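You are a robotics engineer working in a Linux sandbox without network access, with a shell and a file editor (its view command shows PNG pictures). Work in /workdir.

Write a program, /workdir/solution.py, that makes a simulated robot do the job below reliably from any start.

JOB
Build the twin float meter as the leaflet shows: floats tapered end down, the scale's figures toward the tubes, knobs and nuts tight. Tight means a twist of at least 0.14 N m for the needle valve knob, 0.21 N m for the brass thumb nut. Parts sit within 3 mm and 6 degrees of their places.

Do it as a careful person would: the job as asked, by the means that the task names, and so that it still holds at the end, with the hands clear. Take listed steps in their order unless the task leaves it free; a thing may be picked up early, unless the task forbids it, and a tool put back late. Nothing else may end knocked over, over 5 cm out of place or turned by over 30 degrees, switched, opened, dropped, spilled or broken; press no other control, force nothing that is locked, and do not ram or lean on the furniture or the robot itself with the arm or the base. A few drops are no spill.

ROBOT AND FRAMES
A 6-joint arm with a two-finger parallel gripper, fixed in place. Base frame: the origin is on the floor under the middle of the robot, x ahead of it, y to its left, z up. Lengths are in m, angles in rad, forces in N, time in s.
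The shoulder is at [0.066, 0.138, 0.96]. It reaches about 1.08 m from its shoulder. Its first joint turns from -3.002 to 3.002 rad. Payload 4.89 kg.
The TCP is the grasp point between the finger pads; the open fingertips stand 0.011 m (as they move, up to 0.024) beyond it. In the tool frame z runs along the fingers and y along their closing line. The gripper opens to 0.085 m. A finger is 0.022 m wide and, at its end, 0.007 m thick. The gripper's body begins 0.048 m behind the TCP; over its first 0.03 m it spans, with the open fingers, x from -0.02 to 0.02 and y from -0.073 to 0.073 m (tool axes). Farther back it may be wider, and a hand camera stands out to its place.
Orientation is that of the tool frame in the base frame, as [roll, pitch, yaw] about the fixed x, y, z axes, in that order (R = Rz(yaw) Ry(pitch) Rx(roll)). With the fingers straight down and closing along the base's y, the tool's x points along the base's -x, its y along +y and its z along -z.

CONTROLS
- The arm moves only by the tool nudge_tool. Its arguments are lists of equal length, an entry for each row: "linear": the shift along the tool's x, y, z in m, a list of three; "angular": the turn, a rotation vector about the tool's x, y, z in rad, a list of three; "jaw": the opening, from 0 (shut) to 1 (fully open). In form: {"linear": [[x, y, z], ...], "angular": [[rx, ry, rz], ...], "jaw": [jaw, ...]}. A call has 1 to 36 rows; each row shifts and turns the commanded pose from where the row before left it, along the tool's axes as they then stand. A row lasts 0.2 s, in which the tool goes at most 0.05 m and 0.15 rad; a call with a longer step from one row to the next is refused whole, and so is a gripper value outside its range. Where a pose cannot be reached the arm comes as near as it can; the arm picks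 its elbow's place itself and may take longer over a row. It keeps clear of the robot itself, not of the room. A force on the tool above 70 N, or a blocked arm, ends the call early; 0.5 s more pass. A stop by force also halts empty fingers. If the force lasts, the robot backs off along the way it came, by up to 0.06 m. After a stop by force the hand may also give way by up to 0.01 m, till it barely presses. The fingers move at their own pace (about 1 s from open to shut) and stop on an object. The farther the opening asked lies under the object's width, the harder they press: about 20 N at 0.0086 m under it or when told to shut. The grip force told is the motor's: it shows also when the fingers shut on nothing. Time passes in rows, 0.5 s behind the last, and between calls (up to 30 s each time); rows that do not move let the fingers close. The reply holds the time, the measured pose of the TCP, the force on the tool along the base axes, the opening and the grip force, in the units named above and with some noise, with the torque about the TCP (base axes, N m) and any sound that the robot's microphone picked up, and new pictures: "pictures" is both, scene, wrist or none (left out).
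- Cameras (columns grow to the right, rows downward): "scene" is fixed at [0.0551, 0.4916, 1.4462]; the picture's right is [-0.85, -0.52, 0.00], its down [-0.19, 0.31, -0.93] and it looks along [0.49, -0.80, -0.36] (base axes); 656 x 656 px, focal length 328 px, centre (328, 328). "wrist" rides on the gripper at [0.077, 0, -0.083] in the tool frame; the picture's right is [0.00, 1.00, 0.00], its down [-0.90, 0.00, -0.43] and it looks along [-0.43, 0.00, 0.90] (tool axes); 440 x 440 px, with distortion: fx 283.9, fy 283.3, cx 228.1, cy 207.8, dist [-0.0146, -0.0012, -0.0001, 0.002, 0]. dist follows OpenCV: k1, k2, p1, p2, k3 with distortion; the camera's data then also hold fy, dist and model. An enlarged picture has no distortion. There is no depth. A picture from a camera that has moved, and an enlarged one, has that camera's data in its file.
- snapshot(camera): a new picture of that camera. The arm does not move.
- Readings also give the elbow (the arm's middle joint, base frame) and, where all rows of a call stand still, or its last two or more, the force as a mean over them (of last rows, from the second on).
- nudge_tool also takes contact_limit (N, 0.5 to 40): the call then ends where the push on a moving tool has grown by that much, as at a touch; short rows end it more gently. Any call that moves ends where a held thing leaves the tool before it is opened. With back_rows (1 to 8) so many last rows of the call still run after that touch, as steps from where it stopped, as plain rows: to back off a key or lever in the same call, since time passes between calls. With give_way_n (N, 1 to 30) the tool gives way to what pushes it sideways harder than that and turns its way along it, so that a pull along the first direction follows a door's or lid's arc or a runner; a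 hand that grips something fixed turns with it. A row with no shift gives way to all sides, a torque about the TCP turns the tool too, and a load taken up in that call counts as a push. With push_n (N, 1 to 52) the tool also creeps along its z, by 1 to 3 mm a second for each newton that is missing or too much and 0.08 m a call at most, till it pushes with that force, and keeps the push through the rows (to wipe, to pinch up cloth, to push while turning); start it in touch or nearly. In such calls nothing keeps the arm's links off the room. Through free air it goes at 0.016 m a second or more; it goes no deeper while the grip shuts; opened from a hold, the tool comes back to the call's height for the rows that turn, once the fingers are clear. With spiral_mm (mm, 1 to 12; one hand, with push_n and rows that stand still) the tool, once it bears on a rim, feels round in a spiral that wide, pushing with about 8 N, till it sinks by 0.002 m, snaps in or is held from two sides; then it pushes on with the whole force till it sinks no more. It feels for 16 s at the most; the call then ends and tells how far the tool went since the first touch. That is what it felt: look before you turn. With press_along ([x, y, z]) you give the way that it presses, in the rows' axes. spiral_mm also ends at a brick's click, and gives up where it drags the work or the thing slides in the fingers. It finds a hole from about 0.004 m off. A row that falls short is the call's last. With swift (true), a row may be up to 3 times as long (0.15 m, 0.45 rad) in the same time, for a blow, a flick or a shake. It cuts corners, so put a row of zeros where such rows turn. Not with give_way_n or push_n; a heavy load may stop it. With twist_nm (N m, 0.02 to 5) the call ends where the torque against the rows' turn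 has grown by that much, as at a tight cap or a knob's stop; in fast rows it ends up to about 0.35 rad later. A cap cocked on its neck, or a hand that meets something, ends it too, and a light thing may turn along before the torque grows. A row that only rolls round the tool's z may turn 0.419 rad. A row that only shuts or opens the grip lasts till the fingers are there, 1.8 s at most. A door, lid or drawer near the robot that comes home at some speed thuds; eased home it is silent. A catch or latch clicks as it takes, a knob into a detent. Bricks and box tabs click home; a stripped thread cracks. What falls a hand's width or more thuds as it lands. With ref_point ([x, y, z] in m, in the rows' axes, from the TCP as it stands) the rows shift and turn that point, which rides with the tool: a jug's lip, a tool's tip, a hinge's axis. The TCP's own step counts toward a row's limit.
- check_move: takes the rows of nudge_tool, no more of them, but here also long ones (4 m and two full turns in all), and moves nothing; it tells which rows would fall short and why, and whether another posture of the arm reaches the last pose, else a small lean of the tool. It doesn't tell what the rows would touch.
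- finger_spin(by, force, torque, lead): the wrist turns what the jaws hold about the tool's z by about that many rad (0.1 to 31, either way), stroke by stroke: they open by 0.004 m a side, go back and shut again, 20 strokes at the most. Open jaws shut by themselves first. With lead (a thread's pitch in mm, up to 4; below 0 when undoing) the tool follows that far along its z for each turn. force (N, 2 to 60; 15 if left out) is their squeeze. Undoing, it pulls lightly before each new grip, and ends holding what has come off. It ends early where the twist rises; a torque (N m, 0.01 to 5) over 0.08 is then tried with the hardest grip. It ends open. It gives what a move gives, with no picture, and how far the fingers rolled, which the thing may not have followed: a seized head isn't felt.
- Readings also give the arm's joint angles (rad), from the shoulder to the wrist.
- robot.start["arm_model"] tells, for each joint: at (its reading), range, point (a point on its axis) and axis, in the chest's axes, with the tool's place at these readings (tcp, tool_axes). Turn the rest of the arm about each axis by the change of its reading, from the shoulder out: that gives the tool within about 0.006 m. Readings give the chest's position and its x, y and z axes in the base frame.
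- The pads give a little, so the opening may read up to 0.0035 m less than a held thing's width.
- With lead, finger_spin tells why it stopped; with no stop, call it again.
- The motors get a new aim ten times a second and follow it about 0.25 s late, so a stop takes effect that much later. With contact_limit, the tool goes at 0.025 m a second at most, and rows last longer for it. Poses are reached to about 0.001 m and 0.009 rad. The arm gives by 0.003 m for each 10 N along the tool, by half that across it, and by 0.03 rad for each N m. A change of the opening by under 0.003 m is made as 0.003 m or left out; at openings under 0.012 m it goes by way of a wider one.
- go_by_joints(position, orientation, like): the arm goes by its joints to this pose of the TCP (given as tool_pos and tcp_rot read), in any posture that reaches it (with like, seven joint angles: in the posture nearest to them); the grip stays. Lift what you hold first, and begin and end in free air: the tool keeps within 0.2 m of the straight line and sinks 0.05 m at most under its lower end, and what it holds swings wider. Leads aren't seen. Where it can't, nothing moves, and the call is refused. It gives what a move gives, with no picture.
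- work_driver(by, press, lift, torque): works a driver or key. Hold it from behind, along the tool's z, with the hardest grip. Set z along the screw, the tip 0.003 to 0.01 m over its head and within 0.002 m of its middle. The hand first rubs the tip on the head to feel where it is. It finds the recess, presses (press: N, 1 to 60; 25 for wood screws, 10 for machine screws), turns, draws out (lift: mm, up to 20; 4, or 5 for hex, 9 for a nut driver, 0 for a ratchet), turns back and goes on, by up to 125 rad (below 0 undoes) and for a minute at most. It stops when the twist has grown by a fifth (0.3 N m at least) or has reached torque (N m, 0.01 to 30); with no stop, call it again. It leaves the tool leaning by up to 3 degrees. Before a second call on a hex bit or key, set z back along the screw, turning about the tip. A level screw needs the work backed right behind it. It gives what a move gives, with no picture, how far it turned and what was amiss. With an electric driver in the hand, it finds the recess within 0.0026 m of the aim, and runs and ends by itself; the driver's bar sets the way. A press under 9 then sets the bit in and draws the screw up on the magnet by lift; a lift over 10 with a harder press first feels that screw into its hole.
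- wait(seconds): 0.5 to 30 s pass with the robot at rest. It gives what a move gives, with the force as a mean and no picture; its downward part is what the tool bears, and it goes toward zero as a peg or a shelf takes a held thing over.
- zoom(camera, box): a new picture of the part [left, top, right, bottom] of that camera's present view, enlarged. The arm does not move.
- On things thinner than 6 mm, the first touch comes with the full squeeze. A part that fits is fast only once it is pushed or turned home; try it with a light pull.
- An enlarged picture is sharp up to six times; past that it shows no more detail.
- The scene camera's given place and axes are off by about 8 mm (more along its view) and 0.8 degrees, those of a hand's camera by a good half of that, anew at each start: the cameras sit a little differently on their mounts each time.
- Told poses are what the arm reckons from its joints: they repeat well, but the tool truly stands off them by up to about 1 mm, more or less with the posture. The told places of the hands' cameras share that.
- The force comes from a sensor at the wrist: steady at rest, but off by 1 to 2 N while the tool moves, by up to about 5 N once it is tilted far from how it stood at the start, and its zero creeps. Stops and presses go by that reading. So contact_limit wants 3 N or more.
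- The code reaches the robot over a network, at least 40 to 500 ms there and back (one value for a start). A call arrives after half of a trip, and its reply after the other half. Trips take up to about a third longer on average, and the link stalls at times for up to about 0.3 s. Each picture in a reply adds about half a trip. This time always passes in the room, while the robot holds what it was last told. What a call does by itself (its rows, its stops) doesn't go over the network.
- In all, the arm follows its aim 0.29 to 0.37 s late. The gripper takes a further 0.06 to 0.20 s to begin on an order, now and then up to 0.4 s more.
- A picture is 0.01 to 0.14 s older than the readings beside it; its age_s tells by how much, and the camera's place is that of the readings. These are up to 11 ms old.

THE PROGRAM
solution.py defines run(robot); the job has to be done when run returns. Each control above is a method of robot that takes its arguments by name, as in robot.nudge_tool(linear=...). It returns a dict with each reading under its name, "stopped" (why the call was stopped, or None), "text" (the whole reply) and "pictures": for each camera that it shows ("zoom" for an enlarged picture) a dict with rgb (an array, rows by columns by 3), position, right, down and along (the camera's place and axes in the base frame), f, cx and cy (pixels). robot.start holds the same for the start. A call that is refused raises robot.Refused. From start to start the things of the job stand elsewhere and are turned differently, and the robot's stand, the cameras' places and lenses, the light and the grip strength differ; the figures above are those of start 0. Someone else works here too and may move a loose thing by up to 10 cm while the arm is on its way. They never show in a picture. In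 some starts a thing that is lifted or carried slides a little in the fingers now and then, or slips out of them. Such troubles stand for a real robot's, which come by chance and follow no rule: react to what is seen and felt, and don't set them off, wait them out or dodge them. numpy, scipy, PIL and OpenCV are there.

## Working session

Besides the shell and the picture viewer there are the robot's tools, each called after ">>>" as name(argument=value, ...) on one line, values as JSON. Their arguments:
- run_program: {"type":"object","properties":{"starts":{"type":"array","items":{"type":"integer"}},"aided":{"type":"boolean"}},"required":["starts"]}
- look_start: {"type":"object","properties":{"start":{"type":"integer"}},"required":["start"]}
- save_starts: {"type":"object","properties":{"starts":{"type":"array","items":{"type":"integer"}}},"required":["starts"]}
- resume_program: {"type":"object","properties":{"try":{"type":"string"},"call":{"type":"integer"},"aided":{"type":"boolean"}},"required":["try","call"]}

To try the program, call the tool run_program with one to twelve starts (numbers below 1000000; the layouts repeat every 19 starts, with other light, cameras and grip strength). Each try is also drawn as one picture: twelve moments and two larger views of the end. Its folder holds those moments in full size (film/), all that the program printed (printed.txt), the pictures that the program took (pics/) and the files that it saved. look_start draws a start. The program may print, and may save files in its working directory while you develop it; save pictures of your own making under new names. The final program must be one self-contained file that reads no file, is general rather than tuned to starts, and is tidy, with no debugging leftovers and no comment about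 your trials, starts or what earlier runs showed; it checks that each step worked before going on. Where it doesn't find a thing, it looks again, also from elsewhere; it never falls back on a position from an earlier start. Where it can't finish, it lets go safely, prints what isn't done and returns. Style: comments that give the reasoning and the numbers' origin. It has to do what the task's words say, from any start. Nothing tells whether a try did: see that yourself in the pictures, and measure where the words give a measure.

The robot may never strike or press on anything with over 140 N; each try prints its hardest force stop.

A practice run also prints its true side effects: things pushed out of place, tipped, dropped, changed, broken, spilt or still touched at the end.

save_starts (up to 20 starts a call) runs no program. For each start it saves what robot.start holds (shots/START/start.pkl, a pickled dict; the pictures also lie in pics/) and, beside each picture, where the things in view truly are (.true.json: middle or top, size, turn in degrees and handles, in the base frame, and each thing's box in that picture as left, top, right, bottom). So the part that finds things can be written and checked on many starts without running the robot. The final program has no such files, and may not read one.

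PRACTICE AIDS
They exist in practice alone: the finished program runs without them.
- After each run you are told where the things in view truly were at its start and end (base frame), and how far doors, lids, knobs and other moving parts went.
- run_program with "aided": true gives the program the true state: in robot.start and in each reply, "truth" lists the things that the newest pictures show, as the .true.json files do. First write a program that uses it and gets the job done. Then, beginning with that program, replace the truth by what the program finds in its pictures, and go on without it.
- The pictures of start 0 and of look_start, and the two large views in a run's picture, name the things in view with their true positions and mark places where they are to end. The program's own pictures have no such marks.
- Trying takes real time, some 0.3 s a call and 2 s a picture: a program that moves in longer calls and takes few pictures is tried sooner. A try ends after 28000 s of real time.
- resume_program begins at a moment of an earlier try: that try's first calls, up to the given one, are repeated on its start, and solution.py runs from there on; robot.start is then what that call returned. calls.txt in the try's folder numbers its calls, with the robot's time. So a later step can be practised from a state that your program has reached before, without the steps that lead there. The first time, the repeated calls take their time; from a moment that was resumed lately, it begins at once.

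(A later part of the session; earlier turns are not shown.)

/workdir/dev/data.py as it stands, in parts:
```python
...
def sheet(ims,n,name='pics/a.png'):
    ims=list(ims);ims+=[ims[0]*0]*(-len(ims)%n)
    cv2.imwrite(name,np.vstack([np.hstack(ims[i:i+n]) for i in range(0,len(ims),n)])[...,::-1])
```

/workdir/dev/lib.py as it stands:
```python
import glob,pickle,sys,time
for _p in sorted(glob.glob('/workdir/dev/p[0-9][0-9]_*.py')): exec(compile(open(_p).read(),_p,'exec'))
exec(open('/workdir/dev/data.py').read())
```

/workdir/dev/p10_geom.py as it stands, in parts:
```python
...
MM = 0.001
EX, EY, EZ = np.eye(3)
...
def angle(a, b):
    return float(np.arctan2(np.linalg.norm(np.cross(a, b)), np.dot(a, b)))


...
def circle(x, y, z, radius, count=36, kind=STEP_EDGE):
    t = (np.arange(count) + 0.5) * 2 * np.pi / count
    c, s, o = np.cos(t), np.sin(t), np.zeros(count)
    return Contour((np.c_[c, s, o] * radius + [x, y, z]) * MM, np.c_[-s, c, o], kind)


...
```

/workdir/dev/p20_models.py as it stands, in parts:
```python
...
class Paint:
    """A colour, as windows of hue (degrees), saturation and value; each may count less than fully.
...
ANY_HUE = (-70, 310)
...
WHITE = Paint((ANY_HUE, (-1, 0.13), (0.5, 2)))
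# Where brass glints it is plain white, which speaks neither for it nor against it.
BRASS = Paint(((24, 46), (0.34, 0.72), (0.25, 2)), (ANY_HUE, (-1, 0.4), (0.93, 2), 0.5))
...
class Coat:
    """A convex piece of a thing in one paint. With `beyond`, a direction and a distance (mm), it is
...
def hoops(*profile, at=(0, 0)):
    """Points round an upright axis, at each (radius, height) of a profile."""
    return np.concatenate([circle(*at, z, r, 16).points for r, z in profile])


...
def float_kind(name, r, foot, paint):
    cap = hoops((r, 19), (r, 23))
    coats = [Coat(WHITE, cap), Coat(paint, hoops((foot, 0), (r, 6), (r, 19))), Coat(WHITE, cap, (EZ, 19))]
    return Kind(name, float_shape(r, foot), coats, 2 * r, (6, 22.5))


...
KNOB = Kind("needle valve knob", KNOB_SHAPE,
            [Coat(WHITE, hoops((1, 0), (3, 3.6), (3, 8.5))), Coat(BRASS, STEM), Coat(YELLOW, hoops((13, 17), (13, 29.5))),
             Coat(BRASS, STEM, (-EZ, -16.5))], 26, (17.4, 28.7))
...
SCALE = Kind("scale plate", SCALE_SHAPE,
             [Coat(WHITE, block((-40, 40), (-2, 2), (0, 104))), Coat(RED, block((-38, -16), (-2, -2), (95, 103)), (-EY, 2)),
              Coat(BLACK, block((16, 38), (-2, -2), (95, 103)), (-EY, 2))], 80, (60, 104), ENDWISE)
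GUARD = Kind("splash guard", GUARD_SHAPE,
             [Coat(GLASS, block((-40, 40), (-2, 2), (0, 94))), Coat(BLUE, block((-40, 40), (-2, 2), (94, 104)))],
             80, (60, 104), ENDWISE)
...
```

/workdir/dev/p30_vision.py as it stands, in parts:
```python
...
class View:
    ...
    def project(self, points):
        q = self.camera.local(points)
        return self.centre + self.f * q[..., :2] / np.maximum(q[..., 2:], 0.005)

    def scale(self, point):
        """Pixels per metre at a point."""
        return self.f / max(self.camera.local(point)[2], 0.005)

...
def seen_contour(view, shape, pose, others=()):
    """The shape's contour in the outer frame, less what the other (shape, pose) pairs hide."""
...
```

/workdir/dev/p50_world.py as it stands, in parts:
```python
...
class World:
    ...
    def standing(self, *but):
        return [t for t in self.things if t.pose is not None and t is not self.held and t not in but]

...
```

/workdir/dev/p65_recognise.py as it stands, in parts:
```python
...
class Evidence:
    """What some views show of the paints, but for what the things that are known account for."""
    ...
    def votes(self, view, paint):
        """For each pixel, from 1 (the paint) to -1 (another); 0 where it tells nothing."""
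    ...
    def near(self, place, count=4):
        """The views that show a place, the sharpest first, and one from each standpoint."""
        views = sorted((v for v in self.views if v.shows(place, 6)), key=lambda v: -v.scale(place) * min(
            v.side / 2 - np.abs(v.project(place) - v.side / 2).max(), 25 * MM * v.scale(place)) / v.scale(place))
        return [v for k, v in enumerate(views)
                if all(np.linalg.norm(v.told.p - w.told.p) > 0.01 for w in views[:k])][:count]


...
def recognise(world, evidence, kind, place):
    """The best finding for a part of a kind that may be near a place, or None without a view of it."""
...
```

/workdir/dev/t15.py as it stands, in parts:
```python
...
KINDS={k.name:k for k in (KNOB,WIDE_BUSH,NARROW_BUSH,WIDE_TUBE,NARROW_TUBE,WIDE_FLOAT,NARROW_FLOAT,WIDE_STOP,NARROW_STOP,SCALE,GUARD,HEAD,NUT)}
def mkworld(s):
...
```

```bash
cd /workdir; python3 - <<'E'
p='/workdir/dev/p20_models.py';s=open(p).read()
s=s.replace('''# Where brass glints''','''# Bare metal takes on the colours round it.
SILVER = Paint((ANY_HUE, (-1, 0.15), (0.5, 2)), (ANY_HUE, (-1, 0.4), (0.25, 2), 0.45))
# Where brass glints''')
s=s.replace("coats = [Coat(WHITE, cap), Coat(paint, hoops((foot, 0), (r, 6), (r, 19))), Coat(WHITE, cap, (EZ, 19))]","coats = [Coat(SILVER, cap), Coat(paint, hoops((foot, 0), (r, 6), (r, 19))), Coat(SILVER, cap, (EZ, 19))]")
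s=s.replace("[Coat(WHITE, hoops((1, 0), (3, 3.6), (3, 8.5))),","[Coat(SILVER, hoops((1, 0), (3, 3.6), (3, 8.5))),")
open(p,'w').write(s)
E
cat > dev/t16.py <<'E'
import sys;__name__='x';exec(open('dev/t15.py').read())
# close views only
for s in map(int,sys.argv[1:]):
    w,V,T,P,vs=mkworld(s)
    for t in T:
        if t['name'] not in KINDS: continue
        kind=KINDS[t['name']]
        if kind in(SCALE,GUARD): continue
        ev=Evidence(t['views'],w.standing());p=np.r_[np.array(t['centre'][:2])+np.random.normal(0,.003,2),0.75]
        if 'tube' in kind.name and 'bush' not in kind.name: p[2]=0.79
        f=recognise(w,ev,kind,p)
        if f is None: print(s,kind.name,'NONE BAD');continue
        e=np.linalg.norm(f.middle-t['centre'])/MM;tl=np.degrees(angle(f.pose.axis,EZ))
        o=kind.name.replace('wide','X').replace('narrow','wide').replace('X','narrow');g=recognise(w,ev,KINDS[o],p) if o!=kind.name else None
        print(f"{s} {kind.name:18s} n{len(t['views'])} e{e:.1f} tilt {tl:.0f}/{t['tilt']} c{f.cover:.2f} s{f.spill:.2f} e{f.support:.2f} q{f.quality:.2f}"+(' BAD' if e>3 or abs(tl-t['tilt'])>9 else ''),g and f'other {g.quality:.2f}')
E
export OMP_NUM_THREADS=1 OPENBLAS_NUM_THREADS=1
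(python3 dev/t15.py $(seq 0 18) | sed 's/np.float64//g' > /tmp/s.txt) & python3 dev/t16.py $(seq 0 18) > /tmp/c.txt; wait; grep -E "BAD|NONE" /tmp/s.txt; echo; grep BAD /tmp/c.txt
python3 - <<'E'
import re,numpy as np,collections
for fn in('/tmp/s.txt','/tmp/c.txt'):
    Q=collections.defaultdict(list);F=collections.defaultdict(list)
    for l in open(fn):
        m=re.match(r'\d+ (.{18})',l)
        if not m: continue
        for q,b in re.findall(r'q(-?[\d.]+)( BAD)?',l):
            if not b: Q[m[1]].append(float(q))
        t=re.split('false|other',l)
        if len(t)>1: F[m[1]]+=[max([float(x) for x in re.findall(r'-?[\d.]+',t[1])]+[0])]
    print(fn)
    for k in Q: print(k,np.sort(Q[k])[:5],np.median(Q[k]),'false',np.sort(F[k])[-4:])
E
```

```text
0 wide sight tube    n=6 | e375.9 tilt 95/0 c0.00 s0.00 e0.00 q0.00 BAD | false [(0.31), (0.0), (0.34)]
0 narrow sight tube  n=6 | e3.4 tilt 13/0 c0.68 s0.18 e0.07 q0.57 BAD | false [(0.27), (0.59), (0.28)]
0 head block         n=5 | e3.3 tilt 0/0 c0.78 s0.13 e0.16 q0.80 BAD | false [(0.02), (0.79), (0.2), (0.79)]
1 wide tube bush     n=3 | e2.4 tilt 177/0 c0.89 s0.00 e0.45 q1.34 BAD | false [(0.88)]
1 narrow float       n=6 | e153.7 tilt 120/0 c0.49 s0.25 e0.24 q0.48 BAD | false [(0.54), (0.48), (0.42), (0.88)]
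3 narrow sight tube  n=6 | e61.5 tilt 0/0 c0.92 s0.33 e0.15 q0.74 BAD | false [(0.66), (0.58), (0.74), (0.62), (0.14)]
4 wide float stop    n=6 | e351.8 tilt 131/0 c0.70 s0.03 e0.15 q0.83 BAD | false [(0.83)]
5 wide sight tube    n=6 | e516.0 tilt 26/0 c0.72 s0.53 e0.03 q0.21 BAD | false [(0.21), (0.16)]
5 narrow float       n=6 | e907.4 tilt 28/0 c0.88 s0.19 e0.15 q0.84 BAD | false [(0.84)]
5 narrow float stop  n=6 | e2.1 tilt 89/0 c0.50 s0.01 e0.19 q0.68 BAD | false [(0.73)]
5 brass thumb nut    n=6 | e1.2 tilt 0/6 c0.94 s0.18 e0.34 q1.10 | e205.6 tilt 0/17 c0.94 s0.18 e0.34 q1.10 BAD | false []
6 narrow sight tube  n=6 | e67.1 tilt 13/0 c0.60 s0.34 e0.06 q0.33 BAD | false [(0.69), (0.31), (0.66), (0.33), (0.67), (0.62)]
6 narrow float       n=6 | e134.4 tilt 14/0 c0.69 s0.00 e0.00 q0.69 BAD | false [(0.8), (0.69), (0.81), (0.71), (0.79)]
6 brass thumb nut    n=6 | e1.5 tilt 0/0 c0.96 s0.10 e0.54 q1.40 | e3.9 tilt 159/20 c0.84 s0.03 e0.25 q1.06 BAD | false []
7 wide sight tube    n=6 | e410.2 tilt 90/0 c0.00 s0.00 e0.00 q0.00 BAD | false [(0.37), (0.0), (0.2)]
8 narrow tube bush   n=5 | e0.5 tilt 180/0 c0.88 s0.00 e0.44 q1.31 BAD | false [(0.82), (0.75), (0.78)]
8 wide sight tube    n=6 | e2.1 tilt 12/0 c0.67 s0.11 e0.11 q0.67 BAD | false [(0.43)]
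8 narrow sight tube  n=6 | e2.3 tilt 15/0 c0.65 s0.13 e0.07 q0.59 BAD | false [(0.39), (0.64), (0.71), (0.66)]
8 brass thumb nut    n=6 | e281.0 tilt 47/21 c0.90 s0.03 e0.34 q1.21 BAD | e2.1 tilt 47/21 c0.90 s0.03 e0.34 q1.21 BAD | false []
9 needle valve knob  n=6 | e2.6 tilt 8/0 c0.71 s0.00 e0.20 q0.91 | e1.3 tilt 10/0 c0.81 s0.01 e0.29 q1.09 BAD | false []
9 wide tube bush     n=3 | e0.4 tilt 180/0 c0.90 s0.00 e0.38 q1.28 BAD | false [(0.9)]
9 narrow sight tube  n=6 | e78.8 tilt 0/0 c0.94 s0.22 e0.11 q0.83 BAD | false [(0.83), (0.38), (0.37), (0.86), (0.86)]
10 wide sight tube    n=6 | e155.5 tilt 42/0 c0.00 s0.00 e0.07 q0.07 BAD | false [(0.28), (0.07), (0.32)]
10 narrow sight tube  n=6 | e50.3 tilt 0/0 c0.67 s0.10 e0.13 q0.69 BAD | false [(0.69), (0.7), (0.22), (0.62), (0.29)]
10 brass thumb nut    n=6 | e1.8 tilt 0/0 c0.52 s0.00 e0.35 q0.88 | e9.2 tilt 87/0 c0.59 s0.19 e0.14 q0.55 BAD | false []
11 narrow tube bush   n=4 | e0.8 tilt 180/0 c0.85 s0.00 e0.28 q1.13 BAD | false [(0.86), (0.9)]
11 wide sight tube    n=6 | e3.8 tilt 20/0 c0.47 s0.14 e0.06 q0.39 BAD | false [(0.28), (0.0), (0.22), (0.07)]
11 narrow float       n=6 | e3.5 tilt 75/89 c0.60 s0.02 e0.23 q0.80 BAD | false [(0.84), (0.73)]
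12 needle valve knob  n=6 | e1.9 tilt 86/90 c0.69 s0.00 e0.35 q1.03 | e7.0 tilt 43/0 c0.87 s0.01 e0.28 q1.13 BAD | false []
12 narrow sight tube  n=6 | e4.7 tilt 0/0 c0.75 s0.23 e0.05 q0.57 BAD | false [(0.63), (0.19), (0.12)]
12 head block         n=1 | e7.5 tilt 0/0 c0.85 s0.16 e0.17 q0.86 BAD | false []
13 wide sight tube    n=6 | e3.8 tilt 0/0 c0.77 s0.04 e0.08 q0.81 BAD | false [(0.32), (0.4), (0.24), (0.23), (0.07)]
13 narrow sight tube  n=6 | e7.4 tilt 8/0 c0.72 s0.16 e0.11 q0.67 BAD | false [(0.22), (0.67), (0.22), (0.04)]
14 wide tube bush     n=6 | e0.7 tilt 179/0 c0.90 s0.00 e0.41 q1.31 BAD | false [(0.79), (0.82), (0.82)]
14 narrow sight tube  n=6 | e6.7 tilt 0/0 c0.57 s0.11 e0.03 q0.49 BAD | false [(0.28), (0.23), (0.57), (0.23)]
14 brass thumb nut    n=6 | e3.1 tilt 0/6 c0.92 s0.11 e0.33 q1.14 BAD | e2.9 tilt 0/0 c0.93 s0.21 e0.27 q0.99 | false []
15 needle valve knob  n=6 | e1.0 tilt 9/0 c0.90 s0.02 e0.37 q1.25 BAD | e0.9 tilt 17/11 c0.88 s0.00 e0.38 q1.26 | false []
15 narrow sight tube  n=6 | e10.2 tilt 0/0 c0.65 s0.31 e0.05 q0.39 BAD | false [(0.26), (0.26), (0.39), (0.72), (0.19), (0.42)]
16 head block         n=6 | e3.7 tilt 0/0 c0.86 s0.07 e0.11 q0.90 BAD | false [(0.29)]
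17 needle valve knob  n=6 | e0.9 tilt 0/0 c0.83 s0.00 e0.44 q1.27 | e1.5 tilt 9/0 c0.82 s0.00 e0.45 q1.27 BAD | false []
17 wide sight tube    n=6 | e5.8 tilt 18/0 c0.59 s0.17 e0.05 q0.47 BAD | false [(0.0)]
17 narrow sight tube  n=6 | e67.2 tilt 7/0 c0.74 s0.20 e0.06 q0.60 BAD | false [(0.6), (0.0), (0.18), (0.23), (0.62), (0.59)]
17 wide float stop    n=6 | e1.7 tilt 0/10 c0.81 s0.00 e0.35 q1.17 BAD | false [(0.8), (0.81), (0.81)]
18 wide sight tube    n=6 | e151.1 tilt 84/0 c0.00 s0.00 e0.14 q0.14 BAD | false [(0.14), (0.09), (0.0), (0.0)]
18 narrow sight tube  n=6 | e46.7 tilt 11/0 c0.70 s0.22 e0.07 q0.55 BAD | false [(0.31), (0.62), (0.55), (0.0), (0.57), (0.0)]
18 head block         n=6 | e4.5 tilt 0/0 c0.76 s0.04 e0.37 q1.09 BAD | false [(0.61), (0.83), (1.05)]

0 narrow sight tube NONE BAD
1 brass thumb nut    n2 e4.9 tilt 90/22 c0.50 s0.07 e0.25 q0.69 BAD None
2 narrow sight tube NONE BAD
2 brass thumb nut NONE BAD
3 narrow sight tube  n2 e64.7 tilt 8/0 c0.88 s0.28 e0.10 q0.70 BAD other 1.17
4 wide tube bush     n2 e1.3 tilt 180/0 c0.99 s0.03 e0.59 q1.55 BAD other 0.91
4 narrow sight tube  n2 e10.9 tilt 20/0 c0.68 s0.51 e0.24 q0.42 BAD other 0.36
4 narrow float       n1 e22.4 tilt 55/0 c0.70 s0.03 e0.21 q0.88 BAD other 1.26
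5 wide sight tube NONE BAD
5 narrow float stop NONE BAD
5 brass thumb nut    n2 e1.6 tilt 0/17 c0.60 s0.01 e0.29 q0.88 BAD None
6 wide sight tube    n2 e6.2 tilt 0/0 c0.62 s0.11 e0.05 q0.56 BAD other 0.76
6 narrow tube bush   n2 e1.0 tilt 180/0 c0.94 s0.00 e0.53 q1.48 BAD other 0.85
6 narrow sight tube  n2 e112.8 tilt 92/0 c0.94 s0.33 e0.11 q0.71 BAD other 0.86
6 needle valve knob  n2 e7.2 tilt 42/0 c0.93 s0.03 e0.24 q1.14 BAD None
7 wide sight tube    n2 e4.0 tilt 0/0 c0.63 s0.09 e0.10 q0.64 BAD other 0.57
7 narrow sight tube NONE BAD
8 wide tube bush NONE BAD
8 wide sight tube NONE BAD
8 wide float NONE BAD
8 wide float stop NONE BAD
8 narrow tube bush NONE BAD
8 narrow sight tube NONE BAD
8 narrow float NONE BAD
8 narrow float stop NONE BAD
8 brass thumb nut    n2 e2.4 tilt 49/21 c0.90 s0.04 e0.37 q1.24 BAD None
8 brass thumb nut    n1 e2.8 tilt 0/21 c0.88 s0.05 e0.32 q1.16 BAD None
9 narrow sight tube  n2 e77.9 tilt 0/0 c0.87 s0.30 e0.08 q0.65 BAD other 0.73
9 needle valve knob  n2 e1.2 tilt 10/0 c0.89 s0.00 e0.33 q1.22 BAD None
10 wide sight tube NONE BAD
10 narrow sight tube  n2 e137.4 tilt 38/0 c0.00 s0.00 e0.00 q0.00 BAD other 0.00
11 narrow sight tube NONE BAD
12 narrow sight tube  n2 e65.8 tilt 8/0 c1.00 s0.42 e0.19 q0.76 BAD other 1.60
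12 brass thumb nut    n2 e3.1 tilt 0/20 c0.57 s0.06 e0.21 q0.71 BAD None
13 wide sight tube    n1 e62.6 tilt 0/0 c0.00 s0.00 e0.00 q0.00 BAD other 0.00
13 narrow sight tube  n2 e110.4 tilt 0/0 c0.00 s0.00 e0.00 q0.00 BAD other 0.00
13 narrow float NONE BAD
14 narrow sight tube  n2 e5.3 tilt 0/0 c0.62 s0.20 e0.12 q0.54 BAD other 0.52
14 head block         n2 e3.9 tilt 0/0 c0.86 s0.02 e0.25 q1.09 BAD None
14 brass thumb nut    n2 e3.3 tilt 0/0 c0.94 s0.14 e0.46 q1.27 BAD None
15 wide sight tube NONE BAD
15 needle valve knob  n2 e2.7 tilt 0/11 c0.91 s0.01 e0.36 q1.27 BAD None
17 wide sight tube NONE BAD
17 narrow sight tube  n2 e82.5 tilt 0/0 c0.62 s0.27 e0.09 q0.43 BAD other 0.22
18 wide sight tube NONE BAD
18 narrow sight tube  n2 e118.0 tilt 98/0 c0.43 s0.26 e0.07 q0.24 BAD other 0.06
/tmp/s.txt
needle valve knob  [0.91 1.03 1.03 1.11 1.12] 1.25 false [0 0 0 0]
wide tube bush     [1.04 1.22 1.23 1.24 1.27] 1.35 false [0.86 0.88 0.9  0.93]
narrow tube bush   [0.98 1.   1.21 1.24 1.24] 1.29 false [0.93 0.94 0.97 1.16]
wide float         [1.14 1.15 1.16 1.17 1.17] 1.23 false [0.99 1.05 1.11 1.25]
narrow float       [1.01 1.02 1.02 1.1  1.12] 1.16 false [0.91 0.91 0.97 1.02]
wide float stop    [0.89 1.2  1.23 1.23 1.25] 1.3 false [0.86 0.86 0.86 0.89]
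narrow float stop  [1.11 1.19 1.21 1.24 1.24] 1.27 false [0.75 0.76 0.79 0.8 ]
brass thumb nut    [0.79 0.82 0.86 0.88 0.92] 1.14 false [0 0 0 0]
wide sight tube    [0.8  0.81 0.86 0.87 0.89] 0.895 false [0.44 0.53 0.61 0.61]
narrow sight tube  [0.67 0.8  0.82 0.84 0.84] 0.84 false [0.72 0.74 0.74 0.86]
head block         [1.13 1.18 1.22 1.23 1.25] 1.29 false [1.01 1.05 1.07 1.3 ]
/tmp/c.txt
wide tube bush     [1.65 1.68 1.69 1.75 1.76] 1.81 false [0.89 0.89 0.89 0.91]
wide sight tube    [0.71 0.83 0.89 0.93 1.05] 1.0899999999999999 false [0.59 0.66 0.66 0.76]
wide float         [1.35 1.36 1.37 1.37 1.4 ] 1.435 false [0.99 0.99 1.02 1.08]
wide float stop    [1.4  1.44 1.46 1.52 1.57] 1.64 false [0.71 0.72 0.74 0.79]
narrow tube bush   [1.51 1.61 1.64 1.66 1.67] 1.76 false [0.98 0.99 0.99 1.  ]
narrow float       [1.18 1.2  1.22 1.24 1.25] 1.295 false [0.74 0.74 0.87 1.26]
narrow float stop  [1.35 1.45 1.47 1.49 1.5 ] 1.58 false [0.94 0.95 0.95 0.97]
head block         [0.84 1.18 1.23 1.35 1.45] 1.55 false []
needle valve knob  [1.27 1.32 1.39 1.4  1.41] 1.61 false []
brass thumb nut    [1.3  1.31 1.35 1.36 1.39] 1.56 false []
narrow sight tube  [0.87 0.89 0.98 1.01] 0.935 false [0.73 0.86 1.17 1.6 ]
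```

```bash
cd /workdir; cat > dev/t17.py <<'E'
import sys;__name__='x';exec(open('dev/t15.py').read())
def tile(v,ev,kind,f,c,span):
    sc=v.scale(c);k=130/(span*sc);u=v.project(c);M=np.array([[k,0,65-k*u[0]],[0,k,65-k*u[1]]])
    im=cv2.warpAffine(v.rgb,M,(130,130),flags=cv2.INTER_CUBIC);raw=im.copy()
    lk=cv2.warpAffine(((ev.votes(v,kind.paint)+1)*127*np.isinf(v.hand_depth)).astype(np.uint8),M,(130,130));lk=np.dstack([lk]*3).copy()
    if f:
        for p in v.project(seen_contour(v,kind.shape,f.pose).points): cv2.circle(lk,tuple(np.rint(M@[*p,1]).astype(int).tolist()),0,(255,0,255),-1)
    return [raw,lk]
rows=[]
for a in sys.argv[2:]:
    s,n,*j=a.split(':');w,V,T,P,vs=mkworld(int(s));t=[t for t in T if t['name'].startswith(n) and not(n.endswith('float') and 'stop' in t['name'])][int(j[0]) if j else 0];kind=KINDS[t['name']];c=np.array(t['centre'])
    ev=Evidence(vs if sys.argv[1]=='s' else t['views'],w.standing());p=c.copy();p[2]=0.75
    f=recognise(w,ev,kind,p);r=[]
    for v in ev.near(c): r+=tile(v,ev,kind,f,c,kind.shape.size*1.4)
    r+=[np.zeros((130,130,3),np.uint8)]*(8-len(r));cv2.putText(r[0],a,(2,12),0,.4,(255,255,0));rows+=r
    print(a,f and ((f.middle-c).round(4),round(np.degrees(angle(f.pose.axis,EZ))),t['tilt'],round(f.cover,2),round(f.spill,2),round(f.support,2)))
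sheet(rows,8)
E
python3 dev/t17.py s "0:wide sight" "0:head" "1:narrow float" "4:wide float stop" "5:narrow float" "5:brass:1" "6:brass:1" "8:brass:1" "9:wide tube" "12:needle:1" "12:head" "13:wide sight"
```

```text
0:wide sight None
0:head (array([ 0.0003, -0.    ,  0.    ]), 0, 0, np.float64(0.79), np.float64(0.06), np.float64(0.14))
1:narrow float (array([-0.0002, -0.0005,  0.0005]), 0, 0, np.float64(0.82), np.float64(0.0), np.float64(0.37))
4:wide float stop None
5:narrow float (array([-0.0005,  0.001 ,  0.0005]), 0, 0, np.float64(0.71), np.float64(0.0), np.float64(0.33))
5:brass:1 None
6:brass:1 (array([0.0021, 0.    , 0.0001]), 25, 20, np.float64(0.89), np.float64(0.05), np.float64(0.18))
8:brass:1 (array([-0.0016, -0.0001,  0.0012]), 45, 21, np.float64(0.91), np.float64(0.02), np.float64(0.34))
9:wide tube (array([-0.0004,  0.0006,  0.    ]), 0, 0, np.float64(0.9), np.float64(0.0), np.float64(0.36))
12:needle:1 (array([0.0007, 0.0002, 0.    ]), 0, 0, np.float64(0.85), np.float64(0.0), np.float64(0.39))
12:head (array([ 0.0042, -0.0001,  0.    ]), 0, 0, np.float64(0.86), np.float64(0.07), np.float64(0.09))
13:wide sight (array([-0.0005, -0.0015,  0.    ]), 0, 0, np.float64(0.75), np.float64(0.0), np.float64(0.25))
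```

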